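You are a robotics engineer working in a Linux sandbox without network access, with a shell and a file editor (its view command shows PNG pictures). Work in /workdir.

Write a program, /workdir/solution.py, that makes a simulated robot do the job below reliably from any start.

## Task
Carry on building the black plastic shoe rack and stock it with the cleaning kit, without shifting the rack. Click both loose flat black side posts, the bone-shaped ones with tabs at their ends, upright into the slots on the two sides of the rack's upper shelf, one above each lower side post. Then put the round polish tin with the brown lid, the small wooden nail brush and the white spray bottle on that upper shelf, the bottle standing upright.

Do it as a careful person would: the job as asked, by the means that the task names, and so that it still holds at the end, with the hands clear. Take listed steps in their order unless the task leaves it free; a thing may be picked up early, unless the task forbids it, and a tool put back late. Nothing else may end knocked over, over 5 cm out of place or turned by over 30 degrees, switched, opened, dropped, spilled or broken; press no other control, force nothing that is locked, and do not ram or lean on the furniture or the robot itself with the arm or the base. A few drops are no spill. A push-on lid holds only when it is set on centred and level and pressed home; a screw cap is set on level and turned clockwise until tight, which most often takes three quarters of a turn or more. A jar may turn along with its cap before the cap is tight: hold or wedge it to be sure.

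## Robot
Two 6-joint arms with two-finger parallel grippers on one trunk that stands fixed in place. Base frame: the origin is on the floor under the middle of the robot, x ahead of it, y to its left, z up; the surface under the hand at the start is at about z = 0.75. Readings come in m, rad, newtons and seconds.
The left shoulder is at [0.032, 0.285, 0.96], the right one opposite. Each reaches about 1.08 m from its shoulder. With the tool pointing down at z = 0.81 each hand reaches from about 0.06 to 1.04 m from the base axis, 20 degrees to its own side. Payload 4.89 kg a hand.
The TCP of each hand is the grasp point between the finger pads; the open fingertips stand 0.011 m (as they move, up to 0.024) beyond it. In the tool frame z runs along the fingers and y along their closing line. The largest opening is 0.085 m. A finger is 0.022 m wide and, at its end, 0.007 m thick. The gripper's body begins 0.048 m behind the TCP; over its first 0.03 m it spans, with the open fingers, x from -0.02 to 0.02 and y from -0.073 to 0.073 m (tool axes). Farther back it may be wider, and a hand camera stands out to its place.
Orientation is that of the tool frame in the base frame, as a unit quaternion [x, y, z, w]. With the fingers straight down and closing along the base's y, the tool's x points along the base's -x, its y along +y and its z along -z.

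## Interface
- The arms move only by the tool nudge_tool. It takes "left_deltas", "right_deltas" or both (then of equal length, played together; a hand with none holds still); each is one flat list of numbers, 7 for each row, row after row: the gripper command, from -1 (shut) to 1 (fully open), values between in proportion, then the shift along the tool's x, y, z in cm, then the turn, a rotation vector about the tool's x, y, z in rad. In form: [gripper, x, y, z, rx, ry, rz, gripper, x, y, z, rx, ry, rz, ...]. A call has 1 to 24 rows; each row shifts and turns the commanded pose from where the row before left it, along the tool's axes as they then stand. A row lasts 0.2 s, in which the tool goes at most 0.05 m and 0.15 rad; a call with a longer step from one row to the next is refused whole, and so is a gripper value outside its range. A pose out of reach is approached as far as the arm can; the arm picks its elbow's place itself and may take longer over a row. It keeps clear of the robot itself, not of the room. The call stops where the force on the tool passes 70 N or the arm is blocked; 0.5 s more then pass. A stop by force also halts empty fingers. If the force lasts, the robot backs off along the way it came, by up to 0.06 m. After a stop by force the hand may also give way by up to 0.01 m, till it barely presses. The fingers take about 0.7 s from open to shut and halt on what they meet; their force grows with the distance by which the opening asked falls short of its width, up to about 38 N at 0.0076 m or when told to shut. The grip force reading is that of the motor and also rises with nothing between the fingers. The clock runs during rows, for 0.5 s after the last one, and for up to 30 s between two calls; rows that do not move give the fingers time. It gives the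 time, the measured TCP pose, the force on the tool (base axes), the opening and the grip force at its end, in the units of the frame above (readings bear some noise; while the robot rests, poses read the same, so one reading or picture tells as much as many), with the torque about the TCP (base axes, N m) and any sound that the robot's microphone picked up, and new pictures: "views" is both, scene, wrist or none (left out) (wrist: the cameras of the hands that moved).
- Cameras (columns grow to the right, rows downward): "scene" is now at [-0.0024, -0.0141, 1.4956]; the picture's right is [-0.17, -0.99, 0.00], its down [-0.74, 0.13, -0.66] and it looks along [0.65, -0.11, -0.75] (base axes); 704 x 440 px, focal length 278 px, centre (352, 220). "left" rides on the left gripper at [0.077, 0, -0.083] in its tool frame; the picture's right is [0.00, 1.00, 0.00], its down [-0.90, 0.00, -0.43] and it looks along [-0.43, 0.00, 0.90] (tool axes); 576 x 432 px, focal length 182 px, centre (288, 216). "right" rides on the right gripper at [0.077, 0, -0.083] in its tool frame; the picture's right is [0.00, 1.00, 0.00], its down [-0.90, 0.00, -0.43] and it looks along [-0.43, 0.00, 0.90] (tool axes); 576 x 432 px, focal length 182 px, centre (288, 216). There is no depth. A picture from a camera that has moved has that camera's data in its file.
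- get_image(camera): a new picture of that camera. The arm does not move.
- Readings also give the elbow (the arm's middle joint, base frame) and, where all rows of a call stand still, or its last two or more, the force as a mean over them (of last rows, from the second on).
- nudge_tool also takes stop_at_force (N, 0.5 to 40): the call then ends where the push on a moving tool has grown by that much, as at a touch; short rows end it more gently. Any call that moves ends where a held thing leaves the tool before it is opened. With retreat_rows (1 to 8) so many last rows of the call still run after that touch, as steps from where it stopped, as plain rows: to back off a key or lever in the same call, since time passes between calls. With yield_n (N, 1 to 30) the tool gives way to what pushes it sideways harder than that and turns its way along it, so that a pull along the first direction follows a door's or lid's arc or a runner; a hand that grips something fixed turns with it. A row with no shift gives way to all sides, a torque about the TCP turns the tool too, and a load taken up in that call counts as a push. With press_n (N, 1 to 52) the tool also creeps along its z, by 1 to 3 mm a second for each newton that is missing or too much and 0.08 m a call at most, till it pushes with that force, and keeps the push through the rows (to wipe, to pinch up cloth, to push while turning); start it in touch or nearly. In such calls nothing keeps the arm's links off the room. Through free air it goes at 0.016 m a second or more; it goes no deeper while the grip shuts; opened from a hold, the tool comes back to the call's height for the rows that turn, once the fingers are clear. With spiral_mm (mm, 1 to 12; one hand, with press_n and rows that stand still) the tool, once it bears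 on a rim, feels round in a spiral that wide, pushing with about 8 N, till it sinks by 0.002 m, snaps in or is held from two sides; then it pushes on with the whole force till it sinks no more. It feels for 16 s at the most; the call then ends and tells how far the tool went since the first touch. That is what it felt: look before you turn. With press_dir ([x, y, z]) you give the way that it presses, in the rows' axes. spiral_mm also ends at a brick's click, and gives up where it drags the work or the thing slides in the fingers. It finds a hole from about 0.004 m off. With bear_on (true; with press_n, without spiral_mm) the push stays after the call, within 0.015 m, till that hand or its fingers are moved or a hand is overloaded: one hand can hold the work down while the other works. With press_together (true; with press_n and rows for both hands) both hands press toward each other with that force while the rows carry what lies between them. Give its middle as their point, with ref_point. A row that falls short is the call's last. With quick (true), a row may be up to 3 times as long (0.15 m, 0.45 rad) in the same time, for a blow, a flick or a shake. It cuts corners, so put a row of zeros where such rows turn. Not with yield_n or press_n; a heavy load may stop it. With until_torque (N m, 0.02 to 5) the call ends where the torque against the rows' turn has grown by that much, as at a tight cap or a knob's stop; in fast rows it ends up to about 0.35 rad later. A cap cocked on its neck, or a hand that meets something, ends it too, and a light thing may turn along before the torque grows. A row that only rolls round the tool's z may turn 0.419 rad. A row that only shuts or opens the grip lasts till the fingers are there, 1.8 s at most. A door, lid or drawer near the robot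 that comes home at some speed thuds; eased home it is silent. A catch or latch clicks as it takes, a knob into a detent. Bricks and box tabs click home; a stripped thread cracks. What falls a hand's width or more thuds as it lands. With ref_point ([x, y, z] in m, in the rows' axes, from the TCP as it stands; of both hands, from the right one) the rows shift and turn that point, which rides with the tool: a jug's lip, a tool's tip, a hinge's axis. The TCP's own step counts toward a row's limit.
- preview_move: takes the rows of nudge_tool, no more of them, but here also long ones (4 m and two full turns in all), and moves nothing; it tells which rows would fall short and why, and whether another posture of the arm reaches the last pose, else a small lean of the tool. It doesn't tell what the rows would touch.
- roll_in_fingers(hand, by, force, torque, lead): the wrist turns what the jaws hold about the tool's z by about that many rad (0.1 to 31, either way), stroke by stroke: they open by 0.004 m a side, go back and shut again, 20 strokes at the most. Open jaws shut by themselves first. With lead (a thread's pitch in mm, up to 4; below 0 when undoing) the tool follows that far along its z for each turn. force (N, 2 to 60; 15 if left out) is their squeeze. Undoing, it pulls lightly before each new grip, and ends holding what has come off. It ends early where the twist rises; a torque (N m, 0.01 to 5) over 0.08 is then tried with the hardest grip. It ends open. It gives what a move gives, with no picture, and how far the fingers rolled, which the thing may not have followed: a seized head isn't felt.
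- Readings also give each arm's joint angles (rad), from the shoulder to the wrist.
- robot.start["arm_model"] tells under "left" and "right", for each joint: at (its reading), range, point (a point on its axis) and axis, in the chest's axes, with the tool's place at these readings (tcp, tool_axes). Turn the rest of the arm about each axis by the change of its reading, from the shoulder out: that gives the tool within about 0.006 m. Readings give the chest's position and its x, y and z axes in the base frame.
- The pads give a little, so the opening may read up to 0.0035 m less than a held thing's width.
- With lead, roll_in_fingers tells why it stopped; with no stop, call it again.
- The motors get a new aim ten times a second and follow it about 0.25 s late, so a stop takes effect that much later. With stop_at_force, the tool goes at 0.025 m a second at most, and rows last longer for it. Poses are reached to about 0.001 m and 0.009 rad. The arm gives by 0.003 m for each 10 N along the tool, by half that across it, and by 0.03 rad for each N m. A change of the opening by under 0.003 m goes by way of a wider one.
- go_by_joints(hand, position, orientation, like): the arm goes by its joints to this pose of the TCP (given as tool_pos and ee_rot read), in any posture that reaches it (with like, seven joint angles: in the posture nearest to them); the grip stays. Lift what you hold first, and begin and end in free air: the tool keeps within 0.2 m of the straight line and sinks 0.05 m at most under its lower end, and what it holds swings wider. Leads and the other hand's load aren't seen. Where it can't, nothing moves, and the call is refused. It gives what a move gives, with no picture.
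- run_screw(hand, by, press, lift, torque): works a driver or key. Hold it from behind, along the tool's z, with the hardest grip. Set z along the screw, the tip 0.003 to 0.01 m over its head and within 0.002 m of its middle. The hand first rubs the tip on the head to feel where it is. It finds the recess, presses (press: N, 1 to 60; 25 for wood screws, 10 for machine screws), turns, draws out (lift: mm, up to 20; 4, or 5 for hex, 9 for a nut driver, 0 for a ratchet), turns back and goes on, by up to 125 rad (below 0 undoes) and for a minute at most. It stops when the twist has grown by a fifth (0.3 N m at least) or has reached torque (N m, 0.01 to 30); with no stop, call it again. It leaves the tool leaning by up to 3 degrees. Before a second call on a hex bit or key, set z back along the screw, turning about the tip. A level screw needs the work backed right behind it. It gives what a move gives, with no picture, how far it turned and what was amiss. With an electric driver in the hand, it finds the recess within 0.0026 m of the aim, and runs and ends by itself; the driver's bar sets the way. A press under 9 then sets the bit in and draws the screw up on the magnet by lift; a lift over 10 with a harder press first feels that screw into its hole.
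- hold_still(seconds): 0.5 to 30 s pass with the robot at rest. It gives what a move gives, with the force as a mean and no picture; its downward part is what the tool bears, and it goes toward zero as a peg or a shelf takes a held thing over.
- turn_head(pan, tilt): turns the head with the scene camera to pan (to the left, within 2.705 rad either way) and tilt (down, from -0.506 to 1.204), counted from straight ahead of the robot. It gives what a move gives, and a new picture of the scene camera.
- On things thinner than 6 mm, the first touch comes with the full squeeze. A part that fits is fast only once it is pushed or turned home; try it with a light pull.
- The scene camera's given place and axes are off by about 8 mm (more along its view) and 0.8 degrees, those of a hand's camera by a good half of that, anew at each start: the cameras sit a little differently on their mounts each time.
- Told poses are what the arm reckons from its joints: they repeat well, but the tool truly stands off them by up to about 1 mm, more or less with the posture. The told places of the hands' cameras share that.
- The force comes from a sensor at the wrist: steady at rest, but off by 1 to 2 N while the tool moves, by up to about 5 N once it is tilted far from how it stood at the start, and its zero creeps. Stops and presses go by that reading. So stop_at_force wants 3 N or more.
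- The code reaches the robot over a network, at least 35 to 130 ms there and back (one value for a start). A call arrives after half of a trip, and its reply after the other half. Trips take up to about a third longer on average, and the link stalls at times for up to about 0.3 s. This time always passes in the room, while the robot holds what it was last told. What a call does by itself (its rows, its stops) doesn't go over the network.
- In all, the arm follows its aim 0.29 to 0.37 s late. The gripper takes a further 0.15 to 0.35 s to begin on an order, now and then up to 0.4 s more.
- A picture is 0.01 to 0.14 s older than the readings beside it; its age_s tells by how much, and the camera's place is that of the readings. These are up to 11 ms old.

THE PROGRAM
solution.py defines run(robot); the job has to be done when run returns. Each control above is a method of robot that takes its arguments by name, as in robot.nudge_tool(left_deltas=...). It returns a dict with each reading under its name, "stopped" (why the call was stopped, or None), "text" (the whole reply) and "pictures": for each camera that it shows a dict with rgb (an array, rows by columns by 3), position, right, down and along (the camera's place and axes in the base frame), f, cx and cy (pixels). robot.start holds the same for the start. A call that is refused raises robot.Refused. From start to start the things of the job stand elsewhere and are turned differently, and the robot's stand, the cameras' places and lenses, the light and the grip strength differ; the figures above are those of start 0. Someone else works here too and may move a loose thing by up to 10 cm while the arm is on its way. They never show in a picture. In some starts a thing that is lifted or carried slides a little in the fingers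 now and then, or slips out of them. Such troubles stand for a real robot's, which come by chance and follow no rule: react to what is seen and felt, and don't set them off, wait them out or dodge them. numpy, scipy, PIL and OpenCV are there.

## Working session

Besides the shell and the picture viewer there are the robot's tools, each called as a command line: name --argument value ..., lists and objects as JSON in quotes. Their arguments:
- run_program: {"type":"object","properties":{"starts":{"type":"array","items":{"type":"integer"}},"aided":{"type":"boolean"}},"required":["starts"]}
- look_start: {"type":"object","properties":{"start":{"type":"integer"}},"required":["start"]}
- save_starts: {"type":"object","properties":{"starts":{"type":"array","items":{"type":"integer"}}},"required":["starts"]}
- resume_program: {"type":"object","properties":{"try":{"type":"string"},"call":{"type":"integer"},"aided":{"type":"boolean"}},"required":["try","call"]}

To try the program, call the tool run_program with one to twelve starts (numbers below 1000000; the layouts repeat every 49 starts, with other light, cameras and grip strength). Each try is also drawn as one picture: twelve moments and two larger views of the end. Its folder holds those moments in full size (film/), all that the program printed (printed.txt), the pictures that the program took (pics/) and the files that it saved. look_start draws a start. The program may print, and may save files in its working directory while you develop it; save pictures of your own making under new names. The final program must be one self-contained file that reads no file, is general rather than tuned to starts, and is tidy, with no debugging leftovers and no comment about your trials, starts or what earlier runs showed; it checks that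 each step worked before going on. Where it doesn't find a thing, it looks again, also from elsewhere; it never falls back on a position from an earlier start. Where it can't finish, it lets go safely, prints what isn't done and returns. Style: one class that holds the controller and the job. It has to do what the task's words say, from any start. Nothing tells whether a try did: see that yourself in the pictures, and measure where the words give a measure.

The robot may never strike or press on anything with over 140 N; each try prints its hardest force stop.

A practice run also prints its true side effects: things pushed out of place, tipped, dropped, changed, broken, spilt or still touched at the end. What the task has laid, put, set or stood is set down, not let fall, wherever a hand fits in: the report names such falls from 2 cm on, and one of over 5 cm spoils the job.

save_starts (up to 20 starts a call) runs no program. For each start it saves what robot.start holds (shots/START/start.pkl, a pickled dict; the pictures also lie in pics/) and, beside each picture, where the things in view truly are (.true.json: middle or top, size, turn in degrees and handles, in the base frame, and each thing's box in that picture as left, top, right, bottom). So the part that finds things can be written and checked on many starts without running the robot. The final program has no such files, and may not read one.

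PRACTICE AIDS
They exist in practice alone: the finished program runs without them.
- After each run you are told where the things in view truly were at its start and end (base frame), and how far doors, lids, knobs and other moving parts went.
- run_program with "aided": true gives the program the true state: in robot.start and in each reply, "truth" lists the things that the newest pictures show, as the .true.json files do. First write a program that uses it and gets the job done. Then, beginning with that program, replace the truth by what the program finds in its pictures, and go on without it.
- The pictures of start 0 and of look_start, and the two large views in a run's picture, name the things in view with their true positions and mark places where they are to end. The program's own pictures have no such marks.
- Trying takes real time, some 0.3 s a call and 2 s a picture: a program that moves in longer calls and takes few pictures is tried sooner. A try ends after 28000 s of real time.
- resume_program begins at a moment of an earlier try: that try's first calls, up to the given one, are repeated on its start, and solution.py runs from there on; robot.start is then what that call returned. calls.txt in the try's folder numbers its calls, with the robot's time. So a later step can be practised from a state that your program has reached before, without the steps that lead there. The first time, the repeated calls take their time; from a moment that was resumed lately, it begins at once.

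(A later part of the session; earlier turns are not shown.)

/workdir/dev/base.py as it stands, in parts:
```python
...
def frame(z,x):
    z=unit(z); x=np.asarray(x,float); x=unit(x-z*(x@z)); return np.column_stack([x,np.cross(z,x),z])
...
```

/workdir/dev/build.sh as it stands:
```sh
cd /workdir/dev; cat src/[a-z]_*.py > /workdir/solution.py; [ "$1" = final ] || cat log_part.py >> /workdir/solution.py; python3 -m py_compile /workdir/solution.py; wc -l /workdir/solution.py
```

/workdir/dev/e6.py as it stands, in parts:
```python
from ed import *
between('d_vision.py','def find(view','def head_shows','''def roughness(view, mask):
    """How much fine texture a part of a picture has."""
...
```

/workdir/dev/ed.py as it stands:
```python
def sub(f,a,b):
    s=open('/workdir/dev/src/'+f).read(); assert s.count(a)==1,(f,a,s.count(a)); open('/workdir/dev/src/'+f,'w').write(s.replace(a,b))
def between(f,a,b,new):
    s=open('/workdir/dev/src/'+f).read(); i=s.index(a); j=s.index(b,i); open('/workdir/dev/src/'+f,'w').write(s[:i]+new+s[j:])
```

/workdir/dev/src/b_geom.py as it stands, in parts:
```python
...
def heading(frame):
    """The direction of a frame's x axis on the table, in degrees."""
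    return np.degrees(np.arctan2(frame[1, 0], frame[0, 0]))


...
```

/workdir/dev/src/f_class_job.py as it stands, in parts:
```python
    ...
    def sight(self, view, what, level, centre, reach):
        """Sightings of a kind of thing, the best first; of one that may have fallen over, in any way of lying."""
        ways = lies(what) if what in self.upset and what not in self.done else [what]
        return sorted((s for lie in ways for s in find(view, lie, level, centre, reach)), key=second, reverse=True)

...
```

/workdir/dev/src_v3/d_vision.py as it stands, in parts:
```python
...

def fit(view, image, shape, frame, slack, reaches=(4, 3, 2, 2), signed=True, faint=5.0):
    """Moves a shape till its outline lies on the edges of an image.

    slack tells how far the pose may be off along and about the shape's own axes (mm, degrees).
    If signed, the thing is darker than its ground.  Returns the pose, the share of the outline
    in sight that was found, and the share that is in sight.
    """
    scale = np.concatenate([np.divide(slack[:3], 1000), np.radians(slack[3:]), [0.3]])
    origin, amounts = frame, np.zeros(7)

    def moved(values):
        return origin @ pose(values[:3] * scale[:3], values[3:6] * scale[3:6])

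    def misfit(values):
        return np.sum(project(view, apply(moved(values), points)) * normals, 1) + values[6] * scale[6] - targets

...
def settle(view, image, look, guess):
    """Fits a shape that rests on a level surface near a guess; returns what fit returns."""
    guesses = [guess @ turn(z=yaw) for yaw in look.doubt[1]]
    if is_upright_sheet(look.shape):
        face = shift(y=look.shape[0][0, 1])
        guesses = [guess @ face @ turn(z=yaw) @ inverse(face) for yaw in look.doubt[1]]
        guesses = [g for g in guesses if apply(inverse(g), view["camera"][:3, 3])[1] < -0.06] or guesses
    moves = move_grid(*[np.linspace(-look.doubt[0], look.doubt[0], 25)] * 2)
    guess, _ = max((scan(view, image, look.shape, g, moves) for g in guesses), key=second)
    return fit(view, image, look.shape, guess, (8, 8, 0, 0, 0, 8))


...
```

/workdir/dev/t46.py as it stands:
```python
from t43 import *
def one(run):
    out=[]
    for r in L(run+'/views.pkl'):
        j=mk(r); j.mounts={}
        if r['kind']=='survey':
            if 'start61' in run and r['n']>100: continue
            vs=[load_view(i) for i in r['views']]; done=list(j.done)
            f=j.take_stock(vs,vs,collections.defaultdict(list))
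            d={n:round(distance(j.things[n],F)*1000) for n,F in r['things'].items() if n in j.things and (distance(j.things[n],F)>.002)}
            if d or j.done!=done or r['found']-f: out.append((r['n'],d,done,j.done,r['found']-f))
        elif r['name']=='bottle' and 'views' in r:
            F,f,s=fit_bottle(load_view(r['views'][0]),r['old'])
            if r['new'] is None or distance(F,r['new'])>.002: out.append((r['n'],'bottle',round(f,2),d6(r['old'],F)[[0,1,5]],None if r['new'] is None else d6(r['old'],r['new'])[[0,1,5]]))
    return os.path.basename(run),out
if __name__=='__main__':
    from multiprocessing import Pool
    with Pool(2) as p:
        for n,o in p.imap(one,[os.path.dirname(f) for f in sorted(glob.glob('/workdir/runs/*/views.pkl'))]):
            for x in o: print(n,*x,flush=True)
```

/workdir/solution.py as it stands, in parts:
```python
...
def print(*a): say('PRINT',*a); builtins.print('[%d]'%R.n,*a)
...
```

```bash
cd /workdir; cat dev/src/b_geom.py dev/src/e_class_motion.py
```

```text
# ---------------------------------------------------------------- poses

def pose(origin=(0, 0, 0), rotvec=(0, 0, 0)):
    result = np.eye(4)
    result[:3, :3] = Rotation.from_rotvec(rotvec).as_matrix()
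    result[:3, 3] = origin
    return result


def shift(x=0.0, y=0.0, z=0.0):
    return pose((x, y, z))


def turn(x=0.0, y=0.0, z=0.0):
    """A turn by a rotation vector given in degrees."""
    return pose(rotvec=np.radians([x, y, z]))


def inverse(frame):
    return np.linalg.inv(frame)


def apply(frame, points):
    return np.asarray(points, float) @ frame[:3, :3].T + frame[:3, 3]


def rotvec(frame):
    return Rotation.from_matrix(frame[..., :3, :3]).as_rotvec()


def heading(frame):
    """The direction of a frame's x axis on the table, in degrees."""
    return np.degrees(np.arctan2(frame[1, 0], frame[0, 0]))


def distance(a, b):
    return np.linalg.norm(a[:3, 3] - b[:3, 3])


def angle(a, b):
    return np.degrees(np.linalg.norm(rotvec(inverse(a) @ b)))


def pointing(yaw=0.0, lean=0.0, roll=0.0):
    """Fingers down with the camera behind them, leaning forward and sideways, facing yaw."""
    return turn(z=yaw) @ turn(x=roll) @ turn(y=180 - lean)


def vantage(hand, x, y, z, yaw, lean):
    return shift(x, y * SIDE[hand], z) @ pointing(yaw * SIDE[hand], lean)


def sweep(start, goal, vias=(), winding=0, span=(0.0, 1.0), step=0.025):
    """Poses from start to goal by way of some points.

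    The turn is made over the given span of the way, with so many extra turns about the vertical.
    """
    corners = np.array([start[:3, 3], *vias, goal[:3, 3]])
    along = np.concatenate([[0], np.cumsum(np.linalg.norm(np.diff(corners, axis=0), axis=1) + 1e-9)])
    change = Rotation.from_matrix(goal[:3, :3] @ start[:3, :3].T)
    _, _, z, w = change.as_quat(canonical=True)
    twist = 2 * np.arctan2(z, w) + 2 * np.pi * winding
    swing = (Rotation.from_rotvec([0, 0, -twist]) * change).as_rotvec()
    fine = np.linspace(0, 1, 101)
    turned = np.clip((fine - span[0]) / (span[1] - span[0]), 0, 1)
    arc = 0.3 * (abs(twist) + np.linalg.norm(swing))
    covered = np.concatenate([[0], np.cumsum(np.hypot(np.diff(fine) * along[-1], np.diff(turned) * arc))])
    done = np.interp(np.linspace(0, covered[-1], int(covered[-1] / step) + 2), covered, fine)
    turned = np.interp(done, fine, turned)[:, None]
    poses = np.tile(np.eye(4), (len(done), 1, 1))
    poses[:, :3, :3] = (Rotation.from_rotvec(turned * [0, 0, twist])
                        * Rotation.from_rotvec(turned * swing)).as_matrix() @ start[:3, :3]
    poses[:, :3, 3] = np.column_stack([np.interp(done * along[-1], along, c) for c in corners.T])
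    return poses


def plain_paths(start, goal):
    """Arguments for sweep between two points: straight or over an arch, rising at once or after a low stretch."""
    for winding, height, low in itertools.product((0, -1, 1), (0, 1.0, 1.1, 1.2), (False, True)):
        vias = start + np.outer((0.3, 0.35, 0.9) if low else (0.1, 0.5, 0.9), goal - start)
        vias[:, 2] = np.maximum(vias[:, 2], height)
        if low:
            vias[0, 2] = start[2] + 0.03
        for span in ((0.0, 1.0), (0.0, 0.25) if low else (0.25, 0.75)):
            yield dict(vias=vias, winding=winding, span=span)


# ---------------------------------------------------------------- the arms

JOINT_RANGE = np.array([[-2.9, -1.6, 0.22, -1.05, 0.2, -2.98], [2.9, 1.9, 2.75, 4.65, 2.9, 2.98]])
CAMERA_MOUNT = shift(0.077, 0, -0.0831) @ turn(y=-25.475) @ turn(z=90)
# Which of the balls of a hand enclose its pads and its camera, and how many of an arm's last its upper arm.
PAD_BALLS, CAMERA_BALLS, UPPER_ARM_BALLS = (0, 1, 2, 3), (14, 15), 4


def fingertip(opening):
    """How far the fingertips stand beyond the tool point."""
    return 0.0243 - 0.0133 * (opening / FULL_OPENING) ** 2.2


def hand_balls(opening):
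    """Balls (x, y, z, radius) that enclose the hand, in the tool frame."""
    tip, half = fingertip(opening), opening / 2
    pairs = [(half + 0.003, tip - 0.009, 0.011), (half + 0.004, tip - 0.026, 0.012),
             (half + 0.013, tip - 0.048, 0.018), (0.03 + half * 0.55, -0.063, 0.023)]
    fingers = [(0, side * y, z, radius) for y, z, radius in pairs for side in (1, -1)]
    body = [(0, 0, z, 0.042) for z in (-0.088, -0.12, -0.16, -0.2, -0.24, -0.27)]
    return np.array(fingers + body + [(0.079, 0, -0.088, 0.027), (0.05, 0, -0.11, 0.022)])


def solve_arm(hand, poses):
    """Joint angles for some tool poses, and balls (x, y, z, radius) that enclose the arm there."""
    mirror = np.array([1, -SIDE[hand], 1])
    base, up = np.array([0.06, -0.42, 0.96]), np.array([0, 0, 1.0])
    x_axis, z_axis, point = (poses[:, :3, i] * mirror for i in (0, 2, 3))
    wrist = point - 0.242 * z_axis - base
    pan = np.arctan2(wrist[:, 1], wrist[:, 0]) - np.arcsin(
        np.minimum(1, 0.134 / np.hypot(wrist[:, 0], wrist[:, 1])))
    out = np.column_stack([np.cos(pan), np.sin(pan), 0 * pan])
    across = np.cross(up, out)
    bend = np.arccos(np.clip(np.sum(z_axis * across, 1), -0.9999, 0.9999))
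    link = np.cross(z_axis, across) / np.sin(bend)[:, None]
    hinge = wrist - 0.1 * link
    reach, height = np.sum(hinge * out, 1), hinge[:, 2]
    cosine = (reach ** 2 + height ** 2 - 0.425 ** 2 - 0.392 ** 2) / (2 * 0.425 * 0.392)
    elbow = np.arccos(np.clip(cosine, -1, 1)) - np.maximum(cosine - 1, 0)
    lift = np.arctan2(reach, height) - np.arctan2(0.392 * np.sin(elbow), 0.425 + 0.392 * np.cos(elbow))
    tip = (lift + elbow + np.arctan2(link[:, 2], np.sum(link * out, 1)) + 1.3) % (2 * np.pi) - 1.3
    roll = np.arctan2(np.sum(np.cross(x_axis, link) * z_axis, 1), -np.sum(link * x_axis, 1))
    knee = 0.425 * (np.sin(lift)[:, None] * out + np.cos(lift)[:, None] * up)
    balls = [(wrist - d * link, 0.046) for d in (0.05, 0.1, 0.135)]
    balls += [(hinge - d * across, 0.047) for d in (0.045, 0.09, 0.135, 0.165)]
    balls += [(t * knee + (1 - t) * (hinge - 0.134 * across), 0.052) for t in np.arange(1, 7) / 7]
    balls += [(knee, 0.07)] + [(t * knee + 0.138 * across, 0.07) for t in (1, 0.8, 0.6, 0.4)]
    balls = [np.column_stack([(centre + base) * mirror, np.full(len(pan), r)]) for centre, r in balls]
    return np.column_stack([pan, lift, elbow, tip, bend, roll]), np.stack(balls, 1)


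def effort(hand, start, poses):
    """A cost for how far a hand and its arm's joints have to go from one pose to each of some others."""
    joints = np.linalg.norm(solve_arm(hand, poses)[0] - solve_arm(hand, start[None])[0], axis=1)
    return joints / 400 + np.linalg.norm((poses - start)[:, :3, 3], axis=1) / 40


def place_balls(poses, balls):
    centres = np.einsum("nij,kj->nki", poses[:, :3, :3], balls[:, :3]) + poses[:, None, :3, 3]
    return np.concatenate([centres, np.broadcast_to(balls[:, 3:], centres.shape[:2] + (1,))], 2)


def gap_to_box(balls, frame, corners):
    """Distance from each ball's surface to a box given by its corners in its own frame."""
    local = apply(inverse(frame), balls[..., :3])
    beyond = np.maximum(corners[0] - local, local - corners[-1])
    return np.linalg.norm(np.maximum(beyond, 0), axis=-1) + np.minimum(beyond.max(-1), 0) - balls[..., 3]


def gap_to_balls(balls, others):
    """For some sets of balls, the distance from each ball to the nearest of a matching set of others."""
    apart = np.linalg.norm(balls[:, :, None, :3] - others[:, None, :, :3], axis=-1)
    return (apart - balls[:, :, None, 3] - others[:, None, :, 3]).min(2)


def room_merit(gaps):
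    """How good some gaps are: more room counts for less and less, too little rules a pose out."""
    return np.where(gaps < 0.005, gaps - 1, -0.03 * np.exp(-np.maximum(gaps, 0) / 0.015))



class ShoeRackJob:
    """The controller and the job.  A step that goes wrong raises RuntimeError and is tried again."""

    def __init__(self, robot):
        self.robot = robot
        self.state = robot.start
        self.random = np.random.default_rng(0)
        self.grip = dict.fromkeys(HANDS, 1.0)
        self.mounts = dict.fromkeys(HANDS, (np.eye(4), 0.0))
        self.table = self.free = None
        self.things = {}
        self.held = {}
        self.done = []
        self.upset = set()
        self.missed = {}

    # ------------------------------------------------------------ readings and plain moves

    def tool(self, hand):
        return pose(self.state[hand + "_tool_pos"], Rotation.from_quat(self.state[hand + "_ee_rot"]).as_rotvec())

    def opening(self, hand):
        return self.state[hand + "_opening"]

    def nudge(self, hand, rows, **options):
        """Plays rows of (shift in cm, turn in rad); returns why they were stopped, if they were."""
        for first in range(0, len(rows), 24):
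            deltas = [float(v) for row in rows[first:first + 24] for v in (self.grip[hand], *row)]
            self.state = self.robot.nudge_tool(**{hand + "_deltas": deltas}, **options)
            if self.state["stopped"]:
                return self.state["stopped"]
        return None

    def follow(self, hand, poses, rest=2, **options):
        steps = inverse(poses[:-1]) @ poses[1:]
        rows = np.column_stack([100 * steps[:, :3, 3], rotvec(steps)])
        return self.nudge(hand, np.vstack([rows, np.zeros((rest, 6))]), **options)

    def set_grip(self, hand, opening):
        self.grip[hand] = float(np.clip(2 * opening / FULL_OPENING - 1, -1, 1))
        self.nudge(hand, np.zeros((1, 6)))

    def move(self, hand, goal, step=0.02, path=None):
        """Moves through free air, by default in a straight line, and checks that the hand got there."""
        stopped = self.follow(hand, sweep(self.tool(hand), goal, step=step, **(path or {})))
        if not stopped and 0.004 < distance(self.tool(hand), goal) < 0.02:
            stopped = self.feel(hand, goal)
        if hand in self.held and not self.holds(hand):
            raise RuntimeError(f"the {self.held[hand].name} slipped out of the fingers")
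        if stopped or distance(self.tool(hand), goal) > 0.006 or angle(self.tool(hand), goal) > 3:
            raise RuntimeError(f"the {hand} hand did not get through")

    def feel(self, hand, goal, force=4.0, step=0.005):
        """Moves in a straight line till it touches something; tells whether it did."""
        return bool(self.follow(hand, sweep(self.tool(hand), goal, step=step), rest=0, stop_at_force=force))

    # ------------------------------------------------------------ planning

    def surroundings(self):
        """Boxes to keep out of: the robot's platform, what lies behind the table and what beside it."""
        boxes = [((-0.3, -0.6, 0.0), (0.17, 0.6, 0.83))]
        if self.table is not None:
            (near, right), (far, left) = self.table
            boxes += [((far + 0.018, -2, 0), (2, 2, 2)), ((near, left + 0.03, 0), (2, 2, CLUTTER_Z)),
                      ((near, -2, 0), (2, right - 0.03, CLUTTER_Z))]
        return np.array(boxes)

    def clearance(self, hand, poses, opening, load=None, ignore=(), landing=False):
        """For each pose the least gap of arm, hand and load to anything, or to a joint's limit.

        Things or the other hand may be ignored by name.  When landing, pads and load may touch what is below.
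        """
        joints, arm = solve_arm(hand, poses)
        own = hand_balls(opening)
        low = np.isin(np.arange(len(own)), PAD_BALLS)
        if load:
            balls = BALLS[kind(load.name)]
            own = np.vstack([own, place_balls(load.hold[None], balls)[0]])
            low = np.concatenate([low, np.ones(len(balls), bool)])
            ignore = (*ignore, load.name)
        balls = np.concatenate([place_balls(poses, own), arm], 1)
        high = balls[:, ~np.concatenate([low & landing, np.zeros(arm.shape[1], bool)])]
        gaps = [high[..., 2] - high[..., 3] - TABLE_Z, arm[..., 2] - arm[..., 3] - (CLUTTER_Z - 0.03),
                0.15 * (joints - JOINT_RANGE[0]) + 0.008, 0.15 * (JOINT_RANGE[1] - joints) + 0.008]
        gaps += [gap_to_box(balls[:, :-UPPER_ARM_BALLS], np.eye(4), box) for box in self.surroundings()]
        for name, frame in self.things.items():
            if name not in ignore:
                on_top = name == "rack" and poses[:, 2, 3].min() > SHELF_Z
                gaps += [gap_to_box(high if on_top else balls, frame, box) for box in BOXES[kind(name)]]
        if OTHER[hand] not in ignore:
            gaps.append(gap_to_balls(balls[:, ::2], self.limb(OTHER[hand])[None, 4::2]) - 0.04)
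        return np.concatenate(gaps, 1).min(1)

    def limb(self, hand):
        """Balls that enclose a hand and its arm as they stand."""
        there = self.tool(hand)[None]
        return np.vstack([place_balls(there, hand_balls(self.opening(hand)))[0], solve_arm(hand, there)[1][0]])

    def exposure(self, frames):
        """How badly a thing could fall from each of some poses: worse from higher up and near the table's edge."""
        points = frames[:, :3, 3]
        over_shelf = np.abs(apply(inverse(self.things["rack"]), points)[:, :2]).max(1) < 0.11
        heights = points[:, 2] - np.where(over_shelf, SHELF_Z, TABLE_Z)
        inside = np.minimum(points[:, :2] - self.table[0], self.table[1] - points[:, :2]).min(1)
        return np.maximum(heights - 0.05, 0.02) * (1 + 4 * np.exp(-np.maximum(inside, -0.05) / 0.1))

    def route(self, hand, start, goal, opening, load=None):
        """Searches for a short path with room around it that keeps a load low; returns arguments for sweep, or None."""
        ends = self.clearance(hand, np.array([start, goal]), opening, load)
        least = min(0.012, ends.min() - 0.003)

        def judge(path):
            poses = sweep(start, goal, step=0.02, **path)
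            gaps = self.clearance(hand, poses, opening, load)
            jumps = np.abs(np.diff(solve_arm(hand, poses)[0], axis=0)).max()
            fault = np.maximum(least - gaps, 0).sum() + max(jumps - 0.4, 0)
            cost = 0.02 * len(poses) + 100 * np.sum(np.maximum(0.045 - gaps, 0) ** 2)
            return path, (fault, cost + (0.15 * self.exposure(poses @ load.hold).sum() if load else 0))

        def vary(path):
            span = np.clip(np.add(path["span"], self.random.normal(0, 0.1, 2)), 0, 1)
            spreads = self.random.choice([0, 0, 0.015, 0.04, 0.1], (3, 1))
            return dict(path, span=span if span[1] > span[0] + 0.1 else path["span"],
                        vias=path["vias"] + self.random.normal(0, spreads, (3, 3)))

        plain = [judge(path) for path in plain_paths(start[:3, 3], goal[:3, 3])]
        rivals, patience = sorted(plain, key=second)[:4], 300 if load else 60
        for attempt in range(900):
            path, (fault, _) = min(rivals, key=second)
            patience -= not fault
            if not patience:
                break
            which = attempt % len(rivals)
            parent, _ = plain[self.random.integers(len(plain))] if fault and attempt % 3 == 0 else rivals[which]
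            rivals[which] = min(rivals[which], judge(vary(parent)), key=second)
        return None if fault else path

    def travel(self, hand, goal):
        """Takes the hand and what it holds to a pose, around whatever stands in the way."""
        if distance(self.tool(hand), goal) < 0.003 and angle(self.tool(hand), goal) < 1:
            return
        load = self.held.get(hand)
        path = self.route(hand, self.tool(hand), goal, self.opening(hand), load)
        if path is None:
            raise RuntimeError(f"there is no free path for the {hand} hand")
        self.move(hand, goal, step=0.025 if load else 0.04, path=path)

    def park(self, hand):
        self.travel(hand, vantage(hand, *VANTAGES[0]))

    def pick_room(self, hand, name, grasps):
        """The room that each of some grasps of a thing leaves, on the way in and while lifting."""
        stages = [grasps, grasps @ shift(z=-APPROACH / 2), grasps @ shift(z=-APPROACH), shift(z=LIFT) @ grasps]
        opening = GRIPS[lie_of(name, self.things[name])].opening
        gaps = [self.clearance(hand, poses, opening, ignore=[name], landing=True) for poses in stages]
        return np.min(gaps, 0)

    def seat(self, name):
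        """The pose of a post once it is clicked into the slots on its side."""
        side = name.split()[0]
        return self.things["rack"] @ SLOT_PLACE[side] @ shift(z=POST_SHOULDER) @ turn(z=90 * SIDE[side]) @ turn(y=90)

    def clear_sites(self, name):
        """Clear places on the table for a thing, the best first, and how much each is disliked."""
        if not len(self.free):
            raise RuntimeError("no clear place shows on the table")
        others = np.array([frame[:2, 3] for other, frame in self.things.items() if other != name])
        spare = np.linalg.norm(self.free[:, None] - others, axis=2).min(1)
        away = np.linalg.norm(self.free - self.things.get(name, self.things["rack"])[:2, 3], axis=1)
        costs = 0.03 * away - 0.3 * np.minimum(spare - 0.25, 0)
        best = np.argsort(costs)[:20]
        return np.array([shift(*place, TABLE_Z) for place in self.free[best]]), costs[best]

    def places(self, load, aside):
        """The poses in which a load may be left, and how much each is disliked."""
        name, turns = load.name, np.array([turn(z=yaw) for yaw in range(0, 360, 15)])
        if aside:
            sites, costs = self.clear_sites(name)
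            sites, costs = (sites[:, None] @ turns).reshape(-1, 4, 4), np.repeat(costs, len(turns))
            return np.vstack([sites @ LOOKS[lie].rest for lie in (kind(name), load.lie)]), np.append(costs, costs + 0.1)
        if kind(name) == "post":
            return self.seat(name)[None], np.zeros(1)
        moves = move_grid(*[(0, -15, 15, -35, 35, -65, 65)] * 2)
        frames = (shift(*SPOTS[name]) @ moves[:, None] @ turns).reshape(-1, 4, 4)
        corners = np.einsum("nij,kj->nki", frames[:, :2, :3], BOXES[name][0]) + frames[:, None, :2, 3]
        frames = frames[(np.abs(corners) < (0.12, 0.113)).all((1, 2))]
        return self.things["rack"] @ frames, 0.3 * np.linalg.norm(frames[:, :2, 3] - SPOTS[name], axis=1)

    def choose_place(self, hand, load, aside=False):
        """The best pose in which to leave a load, and its merit."""
        frames, costs = self.places(load, aside)
        tools, grip = frames @ inverse(load.hold), GRIPS[load.lie]
        if load.lie == "post" and not aside:
            carried = [frames @ stage @ inverse(load.hold) for stage in (np.eye(4), OVER_SLOTS, BESIDE_SLOTS)]
        else:
            carried = [tools, shift(z=LIFT) @ tools]
        gaps = [self.clearance(hand, poses, grip.width[1], load, landing=True) for poses in carried]
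        gaps += [self.clearance(hand, tools @ shift(z=-back), grip.release, ignore=[load.name], landing=True)
                 for back in (0, APPROACH)]
        if hand in self.held:
            costs = costs + effort(hand, self.tool(hand), tools)
        merits = room_merit(np.min(gaps, 0)) - costs
        return frames[merits.argmax()], merits.max()

    def choose_grasp(self, name, aside=False):
        """The hand and the grasp, in the thing's frame, that leave most room, and the load that results."""
        lie = lie_of(name, self.things[name])
        grip, options = GRIPS[lie], []
        variety = 0.01 if self.in_doubt(name, self.things[name]) else 0
        hands = [name.split()[0]] if lie == "post" else HANDS
        for hand, site, lean in itertools.product(hands, inverse(LOOKS[lie].rest) @ grip.sites, grip.leans):
            grasps = np.array([site @ pointing(yaw, lean) for yaw in grip.turns])
            tools, load = self.things[name] @ grasps, Load(name, inverse(site @ pointing(0, lean)), lie)
            merits = room_merit(self.pick_room(hand, name, tools)) - list(grip.turns.values()) - abs(lean) / 8000
            if merits.max() > RULED_OUT:
                place, merit = self.choose_place(hand, load, aside or lie != kind(name))
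                merits += merit - effort(hand, place @ inverse(load.hold), tools) - self.random.uniform(0, variety)
            options.append(((hand, grasps[merits.argmax()], load), merits.max()))
        choice, merit = max(options, key=second)
        return choice if merit > RULED_OUT else None

    def choose_meeting(self, hand, grasp):
        """A pose near by and low over the table at which the other hand can take what a hand holds with some grasp."""
        hold = self.held[hand].hold
        trials = self.random.uniform((0.42, -0.3, 0.82, -2.5, -2.5, -2.5), (0.72, 0.3, 1.12, 2.5, 2.5, 2.5), (4000, 6))
        for spread in np.linspace(1, 0.2, 8):
            frames = np.array([pose(trial[:3], trial[3:]) for trial in trials])
            tools = {hand: frames @ inverse(hold), OTHER[hand]: frames @ grasp}
            gaps = [self.clearance(side, tools[side] @ shift(z=-back), FULL_OPENING, ignore=HANDS)
                    for side in HANDS for back in (0, APPROACH)]
            gaps.append(gap_to_balls(*[solve_arm(side, tools[side])[1] for side in HANDS]).min(1) - 0.08)
            costs = effort(hand, self.tool(hand), tools[hand]) + self.exposure(frames) / 40
            merits = room_merit(np.min(gaps, 0)) - costs
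            best = trials[np.argsort(-merits)[:200]]
            jitter = self.random.normal(0, spread * np.repeat((0.05, 0.3), 3), (10 * len(best), 6))
            trials = np.vstack([best, np.repeat(best, 10, 0) + jitter])
        if merits.max() <= RULED_OUT:
            raise RuntimeError("there is no room for the hands to meet")
        return frames[merits.argmax()]

    def choose_rake(self, name):
        """A hand, its pose with one fingertip behind a thing, and a stroke that takes that toward a clear place."""
        frame, options = self.things[name], []
        place = frame @ inverse(LOOKS[lie_of(name, frame)].rest)
        way = (self.clear_sites(name)[0][0] - place)[:3, 3] * (1, 1, 0)
        tips = (place @ move_grid(*[range(-90, 91, 6)] * 2, [5]))[:, :3, 3]
        fingers = np.array([pointing(yaw, lean) @ shift(y=side, z=-fingertip(FULL_OPENING))
                            for yaw in range(0, 360, 15) for lean in (0, 15) for side in (0.046, -0.046)])
        for veer, hand in itertools.product(self.random.uniform(-12, 12) + np.arange(-50, 51, 25), HANDS):
            stroke = apply(turn(z=veer), 0.09 * way / np.linalg.norm(way))
            paths = np.insert(tips[:, None] + np.linspace(0, 0.5, 9)[:, None] * stroke + (0, 0, 0.01), 3, 0, axis=2)
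            gaps = gap_to_box(paths, frame, BOXES[kind(name)][0])
            behind = tips[(gaps[:, 0] > 0.012) & (gaps.min(1) < -0.004)]
            if len(behind):
                tools = np.vstack([pose(tip) @ fingers for tip in behind])
                rooms = np.min([self.clearance(hand, tools, FULL_OPENING, landing=True),
                                self.clearance(hand, pose(stroke) @ tools, FULL_OPENING, ignore=[name], landing=True),
                                self.clearance(hand, tools @ shift(z=-APPROACH), FULL_OPENING)], 0)
                merit = room_merit(rooms.max()) - self.random.uniform(0, abs(veer) / 2000)
                options.append(((hand, tools[rooms.argmax()], pose(stroke)), merit))
        choice, merit = max(options, key=second, default=(None, RULED_OUT))
        if merit <= RULED_OUT:
            raise RuntimeError(f"there is no room to reach the {name}")
        return choice
```

```bash
cd /workdir/dev; rm -rf src_v4; cp -r src src_v4; python3 t46.py > /tmp/t46_before.txt; python3 - <<'E'
from ed import *
sub('d_vision.py',"def fit(view, image, shape, frame, slack, reaches=(4, 3, 2, 2), signed=True, faint=5.0):","def fit(view, image, shape, frame, slack, reaches=(4, 3, 2, 2), signed=True, faint=5.0, bleed=0.3):")
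sub('d_vision.py',"""    slack tells how far the pose may be off along and about the shape's own axes (mm, degrees).
    If signed, the thing is darker than its ground.  Returns the pose, the share of the outline
    in sight that was found, and the share that is in sight.
""","""    slack tells how far the pose may be off along and about the shape's own axes (mm, degrees), and bleed by
    how many pixels its picture may spread.  If signed, the thing is darker than its ground.  Returns the
    pose, the share of the outline in sight that was found, and the share that is in sight.
""")
sub('d_vision.py',"np.radians(slack[3:]), [0.3]])","np.radians(slack[3:]), [bleed]])")
sub('d_vision.py',"    return fit(view, image, look.shape, guess, (8, 8, 0, 0, 0, 8))\n","    return fit(view, image, look.shape, guess, (8, 8, 0, 0, 0, 8), bleed=0.6)\n")
E
python3 t53.py | awk '{ if ($NF=="<<<") print; n++ } END {print n}'; python3 t46.py > /tmp/t46_after.txt; wc -l /tmp/t46_*.txt; diff /tmp/t46_before.txt /tmp/t46_after.txt | cut -c1-220
```

```text
023_start58 85 brush [0.82 1.  ] <<<
023_start97 101 brush [0.83 1.  ] <<<
27_start100 114 brush [0.82 1.  ] <<<
027_start96 87 brush [0.79 1.  ] <<<
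027_start98 88 brush [0.73 1.  ] <<<
133
Still running in the background as job /tmp/bash_jobs.1000/f6ccc59228fa (pid 8694).
```

```bash
kill -- -$(cat /tmp/bash_jobs.1000/f6ccc59228fa/pid) 2>/dev/null; cd /workdir/dev; cp src_v4/* src/; sh build.sh final; cd /workdir; diff <(head -n $(wc -l < solution.py) runs/027_start98/solution.py) solution.py && echo same-as-027-without-logger; python3 -m pyflakes solution.py 2>&1 | head; python3 - <<'E'
import ast,re
s=open('/workdir/solution.py').read(); t=ast.parse(s)
names=[n.name for n in ast.walk(t) if isinstance(n,(ast.FunctionDef,ast.ClassDef))]
for n in t.body:
    if isinstance(n,ast.Assign):
        for x in n.targets: names+=[m.id for m in ast.walk(x) if isinstance(m,ast.Name)]
print('unused:',[n for n in names if len(re.findall(r'\b'+n+r'\b',s))<2])
print(max(map(len,s.splitlines())), re.findall(r'open\(|pickle|truth|start\d|debug|TODO',s))
E
```

```text
1300 /workdir/solution.py
same-as-027-without-logger
python3.13: No module named pyflakes
unused: ['heading', '__init__']
120 []
```

```bash
cd /workdir/dev; python3 - <<'E'
from ed import *
h='''def heading(frame):
    """The direction of a frame's x axis on the table, in degrees."""
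    return np.degrees(np.arctan2(frame[1, 0], frame[0, 0]))


'''
sub('b_geom.py',h,'')
s=open('log_part.py').read(); open('log_part.py','w').write('\n\n'+h+s)
E
sh build.sh final; grep -n "heading(" /workdir/solution.py; cd /workdir; python3 - <<'E'
import ast,builtins,symtable
s=open('solution.py').read()
g={}; exec(compile(s,'s','exec'),g)
def walk(t):
    for sym in t.get_symbols():
        if sym.is_global() and sym.is_referenced() and sym.get_name() not in g and not hasattr(builtins,sym.get_name()): print('undefined',sym.get_name())
    for c in t.get_children(): walk(c)
walk(symtable.symtable(s,'s','exec')); print('ok')
E
tail -5 solution.py; md5sum solution.py
```

```text
1295 /workdir/solution.py
undefined pair
undefined x
undefined half
undefined y
undefined zs
undefined hand
undefined skew
ok
        print("not done: " + ", ".join(left) if left else "both posts are clicked in and the kit is on the shelf")


def run(robot):
    ShoeRackJob(robot).run()
97b6ba614ccacb6f5589be50214d8593  solution.py
```

run_program --starts '[104,105,106,107,108,109,112,113,114,115,146,160]'

```text
start 104: the program ran to its end; ended at 253 s after 108 calls; force stops 0; side effects: none; picture: runs/028_start104/film.png
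truly, at the start (base frame, m): middle rack shelf middle [0.842, -0.077, 0.906], turned -88.0 degrees; brown shoe polish tin middle [0.67, 0.37, 0.76], turned -90.0 degrees; middle rack shelf top [0.842, -0.077, 0.915], turned -88.0 degrees; nail brush middle [0.745, 0.254, 0.767], turned -9.0 degrees; shoe cleaner spray bottle middle [0.541, -0.009, 0.872], turned 76.0 degrees; spray trigger middle [0.535, -0.035, 0.948], turned to -0.0 degrees (shut 0.0, open 20.0)
truly, at the end (base frame, m): middle rack shelf middle [0.842, -0.078, 0.906], turned -88.0 degrees; brown shoe polish tin middle [0.769, -0.123, 0.925], turned -148.0 degrees; middle rack shelf top [0.842, -0.078, 0.915], turned -88.0 degrees; nail brush middle [0.83, -0.047, 0.932], turned 2.0 degrees; shoe cleaner spray bottle middle [0.885, -0.123, 1.037], turned 17.0 degrees; loose side post middle [0.792, -0.201, 0.98], turned -88.0 degrees
truly, parts that move: spray trigger turns from 0 (shut) to 20 (open) degrees: -0 at the start, -0 to -0 on the way, -0 at the end
both posts are clicked in and the kit is on the shelf

start 105: the program ran to its end; ended at 257 s after 107 calls; force stops 0; side effects: none; picture: runs/028_start105/film.png
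truly, at the start (base frame, m): middle rack shelf middle [0.892, -0.077, 0.906], turned -88.0 degrees; brown shoe polish tin middle [0.72, 0.37, 0.76], turned -90.0 degrees; middle rack shelf top [0.892, -0.077, 0.915], turned -88.0 degrees; nail brush middle [0.719, 0.201, 0.767], turned -41.0 degrees; shoe cleaner spray bottle middle [0.566, -0.101, 0.872], turned -97.0 degrees; spray trigger middle [0.569, -0.075, 0.948], turned to -0.0 degrees (shut 0.0, open 20.0)
truly, at the end (base frame, m): middle rack shelf middle [0.893, -0.076, 0.906], turned -88.0 degrees; brown shoe polish tin middle [0.82, -0.122, 0.925], turned 150.0 degrees; middle rack shelf top [0.893, -0.076, 0.915], turned -88.0 degrees; nail brush middle [0.88, -0.047, 0.932], turned 1.0 degrees; shoe cleaner spray bottle middle [0.949, -0.12, 1.037], turned -163.0 degrees
truly, parts that move: spray trigger turns from 0 (shut) to 20 (open) degrees: -0 at the start, -0 to -0 on the way, -0 at the end
both posts are clicked in and the kit is on the shelf

start 106: the program ran to its end; ended at 265 s after 106 calls; force stops 0; side effects: none; picture: runs/028_start106/film.png
truly, at the start (base frame, m): middle rack shelf middle [0.792, -0.077, 0.906], turned -88.0 degrees; brown shoe polish tin middle [0.62, 0.37, 0.76], turned -90.0 degrees; middle rack shelf top [0.792, -0.077, 0.915], turned -88.0 degrees; nail brush middle [0.656, 0.201, 0.767], turned 87.0 degrees; shoe cleaner spray bottle middle [0.521, -0.062, 0.872], turned -110.0 degrees; spray trigger middle [0.53, -0.037, 0.948], turned to -0.0 degrees (shut 0.0, open 20.0)
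truly, at the end (base frame, m): middle rack shelf middle [0.792, -0.077, 0.906], turned -88.0 degrees; brown shoe polish tin middle [0.719, -0.121, 0.925], turned -133.0 degrees; middle rack shelf top [0.792, -0.077, 0.915], turned -88.0 degrees; nail brush middle [0.779, -0.033, 0.932], turned 122.0 degrees; shoe cleaner spray bottle middle [0.856, -0.115, 1.037], turned -148.0 degrees; loose side post middle [0.741, -0.2, 0.98], turned -88.0 degrees; brown polish lid middle [0.719, -0.121, 0.934], turned -133.0 degrees
truly, parts that move: spray trigger turns from 0 (shut) to 20 (open) degrees: -0 at the start, -0 to -0 on the way, -0 at the end
both posts are clicked in and the kit is on the shelf

start 107: the program ran to its end; ended at 350 s after 144 calls; force stops 0; side effects: none; picture: runs/028_start107/film.png
truly, at the start (base frame, m): middle rack shelf middle [0.842, -0.027, 0.906], turned -88.0 degrees; brown shoe polish tin middle [0.67, 0.42, 0.76], turned -90.0 degrees; middle rack shelf top [0.842, -0.027, 0.915], turned -88.0 degrees; nail brush middle [1.007, 0.365, 0.767], turned 175.0 degrees; shoe cleaner spray bottle middle [0.426, 0.114, 0.872], turned -140.0 degrees; spray trigger middle [0.446, 0.131, 0.948], turned to -0.0 degrees (shut 0.0, open 20.0); loose side post middle [0.487, -0.265, 0.754], turned 110.0 degrees
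truly, at the end (base frame, m): middle rack shelf middle [0.841, -0.027, 0.906], turned -88.0 degrees; brown shoe polish tin middle [0.769, -0.073, 0.925], turned -163.0 degrees; middle rack shelf top [0.841, -0.027, 0.915], turned -88.0 degrees; nail brush middle [0.83, 0.003, 0.932], turned -178.0 degrees; shoe cleaner spray bottle middle [0.904, -0.069, 1.037], turned -164.0 degrees
truly, parts that move: spray trigger turns from 0 (shut) to 20 (open) degrees: -0 at the start, -0 to -0 on the way, -0 at the end
the brush slipped out of the fingers
the brush slipped out of the fingers
the bottle slipped out of the fingers
both posts are clicked in and the kit is on the shelf

start 108: the program ran to its end; ended at 260 s after 108 calls; force stops 0; side effects: none; picture: runs/028_start108/film.png
truly, at the start (base frame, m): middle rack shelf middle [0.842, -0.077, 0.906], turned -88.0 degrees; brown shoe polish tin middle [0.67, 0.37, 0.76], turned -90.0 degrees; middle rack shelf top [0.842, -0.077, 0.915], turned -88.0 degrees; nail brush middle [0.804, 0.121, 0.767], turned -94.0 degrees; shoe cleaner spray bottle middle [0.371, -0.001, 0.872], turned -70.0 degrees; spray trigger middle [0.362, 0.024, 0.948], turned to -0.0 degrees (shut 0.0, open 20.0); lower side post middle [0.791, -0.2, 0.832], turned -88.0 degrees; loose side post middle [0.487, -0.315, 0.754], turned 110.0 degrees
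truly, at the end (base frame, m): middle rack shelf middle [0.842, -0.077, 0.906], turned -88.0 degrees; brown shoe polish tin middle [0.769, -0.121, 0.925], turned -149.0 degrees; middle rack shelf top [0.842, -0.077, 0.915], turned -88.0 degrees; nail brush middle [0.83, -0.047, 0.932], turned 2.0 degrees; shoe cleaner spray bottle middle [0.904, -0.115, 1.037], turned -163.0 degrees; loose side post middle [0.792, -0.199, 0.98], turned -87.0 degrees
truly, parts that move: spray trigger turns from 0 (shut) to 20 (open) degrees: -0 at the start, -0 to -0 on the way, -0 at the end
both posts are clicked in and the kit is on the shelf

start 109: the program ran to its end; ended at 284 s after 119 calls; force stops 0; side effects: none; picture: runs/028_start109/film.png
truly, at the start (base frame, m): middle rack shelf middle [0.792, -0.077, 0.906], turned -88.0 degrees; brown shoe polish tin middle [0.62, 0.37, 0.76], turned -90.0 degrees; middle rack shelf top [0.792, -0.077, 0.915], turned -88.0 degrees; nail brush middle [0.846, 0.253, 0.767], turned -75.0 degrees; shoe cleaner spray bottle middle [0.518, 0.019, 0.872], turned -130.0 degrees; spray trigger middle [0.535, 0.039, 0.948], turned to -0.0 degrees (shut 0.0, open 20.0); brown polish lid middle [0.62, 0.37, 0.769], turned -90.0 degrees
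truly, at the end (base frame, m): middle rack shelf middle [0.793, -0.077, 0.906], turned -88.0 degrees; brown shoe polish tin middle [0.72, -0.121, 0.925], turned -133.0 degrees; middle rack shelf top [0.793, -0.077, 0.915], turned -88.0 degrees; nail brush middle [0.794, -0.047, 0.932], turned -13.0 degrees; shoe cleaner spray bottle middle [0.859, -0.136, 1.037], turned -178.0 degrees; loose side post middle [0.743, -0.2, 0.98], turned -88.0 degrees; brown polish lid middle [0.72, -0.121, 0.934], turned -133.0 degrees
truly, parts that move: spray trigger turns from 0 (shut) to 20 (open) degrees: -0 at the start, -0 to -0 on the way, -0 at the end
the brush is not in the fingers
both posts are clicked in and the kit is on the shelf

start 112: the program ran to its end; ended at 257 s after 105 calls; force stops 0; side effects: none; picture: runs/028_start112/film.png
truly, at the start (base frame, m): middle rack shelf middle [0.842, -0.077, 0.906], turned -88.0 degrees; brown shoe polish tin middle [0.67, 0.37, 0.76], turned -90.0 degrees; middle rack shelf top [0.842, -0.077, 0.915], turned -88.0 degrees; nail brush middle [0.875, 0.179, 0.767], turned -21.0 degrees; shoe cleaner spray bottle middle [0.543, 0.037, 0.872], turned 74.0 degrees; spray trigger middle [0.535, 0.011, 0.948], turned to -0.0 degrees (shut 0.0, open 20.0); lower side post middle [0.791, -0.2, 0.832], turned -88.0 degrees; loose side post middle [0.487, -0.315, 0.754], turned 110.0 degrees
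truly, at the end (base frame, m): middle rack shelf middle [0.842, -0.076, 0.906], turned -88.0 degrees; brown shoe polish tin middle [0.769, -0.121, 0.925], turned -153.0 degrees; middle rack shelf top [0.842, -0.076, 0.915], turned -88.0 degrees; nail brush middle [0.831, -0.048, 0.932], turned 2.0 degrees; shoe cleaner spray bottle middle [0.892, -0.122, 1.037], turned 17.0 degrees; loose side post middle [0.791, -0.199, 0.98], turned -88.0 degrees
truly, parts that move: spray trigger turns from 0 (shut) to 20 (open) degrees: -0 at the start, -0 to -0 on the way, -0 at the end
both posts are clicked in and the kit is on the shelf

start 113: the program ran to its end; ended at 298 s after 123 calls; force stops 0; side effects: none; picture: runs/028_start113/film.png
truly, at the start (base frame, m): middle rack shelf middle [0.842, -0.077, 0.906], turned -88.0 degrees; brown shoe polish tin middle [0.67, 0.37, 0.76], turned -90.0 degrees; middle rack shelf top [0.842, -0.077, 0.915], turned -88.0 degrees; nail brush middle [0.816, 0.158, 0.767], turned -163.0 degrees; shoe cleaner spray bottle middle [0.437, -0.07, 0.872], turned 141.0 degrees; spray trigger middle [0.457, -0.087, 0.948], turned to -0.0 degrees (shut 0.0, open 20.0)
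truly, at the end (base frame, m): middle rack shelf middle [0.842, -0.078, 0.906], turned -88.0 degrees; brown shoe polish tin middle [0.769, -0.12, 0.925], turned -150.0 degrees; middle rack shelf top [0.842, -0.078, 0.915], turned -88.0 degrees; nail brush middle [0.83, -0.047, 0.932], turned -178.0 degrees; shoe cleaner spray bottle middle [0.906, -0.117, 1.037], turned -163.0 degrees; loose side post middle [0.792, -0.201, 0.98], turned -88.0 degrees
truly, parts that move: spray trigger turns from 0 (shut) to 20 (open) degrees: -0 at the start, -0 to -0 on the way, -0 at the end
the bottle slipped out of the fingers
both posts are clicked in and the kit is on the shelf

start 114: the program ran to its end; ended at 269 s after 106 calls; force stops 0; side effects: none; picture: runs/028_start114/film.png
truly, at the start (base frame, m): middle rack shelf middle [0.892, -0.127, 0.906], turned -88.0 degrees; brown shoe polish tin middle [0.72, 0.32, 0.76], turned -90.0 degrees; middle rack shelf top [0.892, -0.127, 0.915], turned -88.0 degrees; nail brush middle [0.978, 0.253, 0.767], turned 7.0 degrees; shoe cleaner spray bottle middle [0.437, -0.033, 0.872], turned -112.0 degrees; spray trigger middle [0.447, -0.009, 0.948], turned to -0.0 degrees (shut 0.0, open 20.0); loose side post middle [0.537, -0.365, 0.754], turned 110.0 degrees
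truly, at the end (base frame, m): middle rack shelf middle [0.892, -0.127, 0.906], turned -88.0 degrees; brown shoe polish tin middle [0.818, -0.173, 0.925], turned 134.0 degrees; middle rack shelf top [0.892, -0.127, 0.915], turned -88.0 degrees; nail brush middle [0.879, -0.098, 0.932], turned -13.0 degrees; shoe cleaner spray bottle middle [0.952, -0.185, 1.037], turned -164.0 degrees; loose side post middle [0.842, -0.25, 0.98], turned -87.0 degrees
truly, parts that move: spray trigger turns from 0 (shut) to 20 (open) degrees: -0 at the start, -0 to -0 on the way, -0 at the end
both posts are clicked in and the kit is on the shelf

start 115: the program ran to its end; ended at 271 s after 107 calls; force stops 0; side effects: none; picture: runs/028_start115/film.png
truly, at the start (base frame, m): middle rack shelf middle [0.842, -0.127, 0.906], turned -88.0 degrees; brown shoe polish tin middle [0.67, 0.32, 0.76], turned -90.0 degrees; middle rack shelf top [0.842, -0.127, 0.915], turned -88.0 degrees; nail brush middle [0.759, 0.336, 0.767], turned 103.0 degrees; shoe cleaner spray bottle middle [0.434, -0.204, 0.872], turned 135.0 degrees
truly, at the end (base frame, m): middle rack shelf middle [0.842, -0.127, 0.906], turned -88.0 degrees; brown shoe polish tin middle [0.768, -0.173, 0.925], turned -149.0 degrees; middle rack shelf top [0.842, -0.127, 0.915], turned -88.0 degrees; nail brush middle [0.828, -0.099, 0.932], turned 2.0 degrees; shoe cleaner spray bottle middle [0.898, -0.169, 1.037], turned -163.0 degrees; loose side post middle [0.792, -0.25, 0.98], turned -88.0 degrees; brown polish lid middle [0.768, -0.173, 0.934], turned -149.0 degrees
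truly, parts that move: spray trigger turns from 0 (shut) to 20 (open) degrees: -0 at the start, -0 to -0 on the way, -0 at the end
both posts are clicked in and the kit is on the shelf

start 146: the program ran to its end; ended at 403 s after 154 calls; force stops 0; side effects: none; picture: runs/028_start146/film.png
truly, at the start (base frame, m): middle rack shelf middle [0.792, -0.127, 0.906], turned -88.0 degrees; brown shoe polish tin middle [0.62, 0.32, 0.76], turned -90.0 degrees; middle rack shelf top [0.792, -0.127, 0.915], turned -88.0 degrees; nail brush middle [0.971, 0.282, 0.767], turned -80.0 degrees; shoe cleaner spray bottle middle [0.524, -0.202, 0.872], turned 2.0 degrees; spray trigger middle [0.497, -0.203, 0.948], turned to -0.0 degrees (shut 0.0, open 20.0); brown polish lid middle [0.62, 0.32, 0.769], turned -90.0 degrees; loose side post middle [0.439, 0.193, 0.754], turned -80.0 degrees
truly, at the end (base frame, m): middle rack shelf middle [0.792, -0.127, 0.906], turned -88.0 degrees; brown shoe polish tin middle [0.719, -0.17, 0.925], turned -149.0 degrees; middle rack shelf top [0.792, -0.127, 0.915], turned -88.0 degrees; nail brush middle [0.792, -0.096, 0.932], turned -179.0 degrees; shoe cleaner spray bottle middle [0.836, -0.169, 1.037], turned 2.0 degrees; loose side post middle [0.742, -0.25, 0.98], turned -88.0 degrees; spray trigger middle [0.81, -0.169, 1.113], turned to -0.0 degrees (shut 0.0, open 20.0); brown polish lid middle [0.719, -0.17, 0.934], turned -149.0 degrees
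truly, parts that move: spray trigger turns from 0 (shut) to 20 (open) degrees: -0 at the start, -0 to -0 on the way, -0 at the end
the brush slipped out of the fingers
the brush slipped out of the fingers
both posts are clicked in and the kit is on the shelf

start 160: the program ran to its end; ended at 315 s after 122 calls; force stops 0; side effects: none; picture: runs/028_start160/film.png
truly, at the start (base frame, m): middle rack shelf middle [0.892, -0.127, 0.906], turned -88.0 degrees; brown shoe polish tin middle [0.72, 0.32, 0.76], turned -90.0 degrees; middle rack shelf top [0.892, -0.127, 0.915], turned -88.0 degrees; nail brush middle [0.732, 0.218, 0.767], turned -176.0 degrees; shoe cleaner spray bottle middle [0.724, 0.062, 0.872], turned -154.0 degrees; spray trigger middle [0.747, 0.073, 0.948], turned to -0.0 degrees (shut 0.0, open 20.0); loose side post middle [0.539, 0.193, 0.754], turned -80.0 degrees; loose side post middle [0.537, -0.365, 0.754], turned 110.0 degrees
truly, at the end (base frame, m): middle rack shelf middle [0.893, -0.126, 0.906], turned -88.0 degrees; brown shoe polish tin middle [0.818, -0.169, 0.925], turned -180.0 degrees; middle rack shelf top [0.893, -0.126, 0.915], turned -88.0 degrees; nail brush middle [0.88, -0.099, 0.932], turned 2.0 degrees; shoe cleaner spray bottle middle [0.953, -0.167, 1.037], turned -163.0 degrees; loose side post middle [0.843, -0.249, 0.98], turned -88.0 degrees
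truly, parts that move: spray trigger turns from 0 (shut) to 20 (open) degrees: -0 at the start, -0 to -0 on the way, -0 at the end
both posts are clicked in and the kit is on the shelf
```

```bash
cd /workdir; ls runs/028_start104 runs/028_start104/film; python3 -c "
from PIL import Image
print(Image.open('runs/028_start104/film.png').size)"; for s in 104 105 106 107 108 109 112 113 114 115 146 160; do echo $s snaps: $(grep -ci "snap" runs/028_start$s/calls.txt) thuds: $(grep -ci "thud" runs/028_start$s/calls.txt); done; head -c 900 runs/028_start104/calls.txt
```

```text
runs/028_start104:
calls.txt
film
film.png
pics
printed.txt
solution.py

runs/028_start104/film:
00_0s.png
01_21s.png
02_38s.png
03_56s.png
04_73s.png
05_96s.png
06_108s.png
07_136s.png
08_153s.png
09_188s.png
10_217s.png
11_253s.png
(1280, 1000)
104 snaps: 0 thuds: 0
105 snaps: 0 thuds: 0
106 snaps: 0 thuds: 0
107 snaps: 0 thuds: 0
108 snaps: 0 thuds: 0
109 snaps: 0 thuds: 0
112 snaps: 0 thuds: 0
113 snaps: 0 thuds: 0
114 snaps: 0 thuds: 0
115 snaps: 0 thuds: 0
146 snaps: 0 thuds: 0
160 snaps: 0 thuds: 0
1 3.2 s nudge_tool
2 6.5 s nudge_tool
3 6.5 s get_image
4 6.8 s get_image
5 14.7 s nudge_tool
6 14.7 s get_image
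7 16.7 s nudge_tool
8 18.1 s nudge_tool
9 21.2 s nudge_tool
10 23.2 s nudge_tool
11 25.2 s nudge_tool
12 25.3 s get_image
13 33.0 s nudge_tool
14 38.4 s nudge_tool
15 38.5 s get_image
16 41.2 s nudge_tool
17 41.2 s get_image
18 43.0 s nudge_tool
19 44.2 s nudge_tool
20 47.5 s nudge_tool
21 50.2 s nudge_tool
22 51.5 s nudge_tool
23 54.3 s nudge_tool
24 55.7 s nudge_tool
25 55.8 s get_image
26 62.0 s nudge_tool
27 64.7 s nudge_tool
28 64.7 s get_image
29 65.0 s get_image
30 73.0 s nudge_tool
31 73.0 s get_image
32 74.9 s nudge_tool
33 76.4 s nudge_tool
34 79.2 s nudge_tool
35 81.3 s nudge_tool
36 83.3 s nudge_tool
37 83.4 s get_image
38 91.2 s nudge_tool
39 96.2 s nudge_tool
40 96.2 s get_image
41 99.0 s nudge_tool
42 99.0 s get_image
43 100.7 s nudge_tool
44 102.0 s nudge_tool
```

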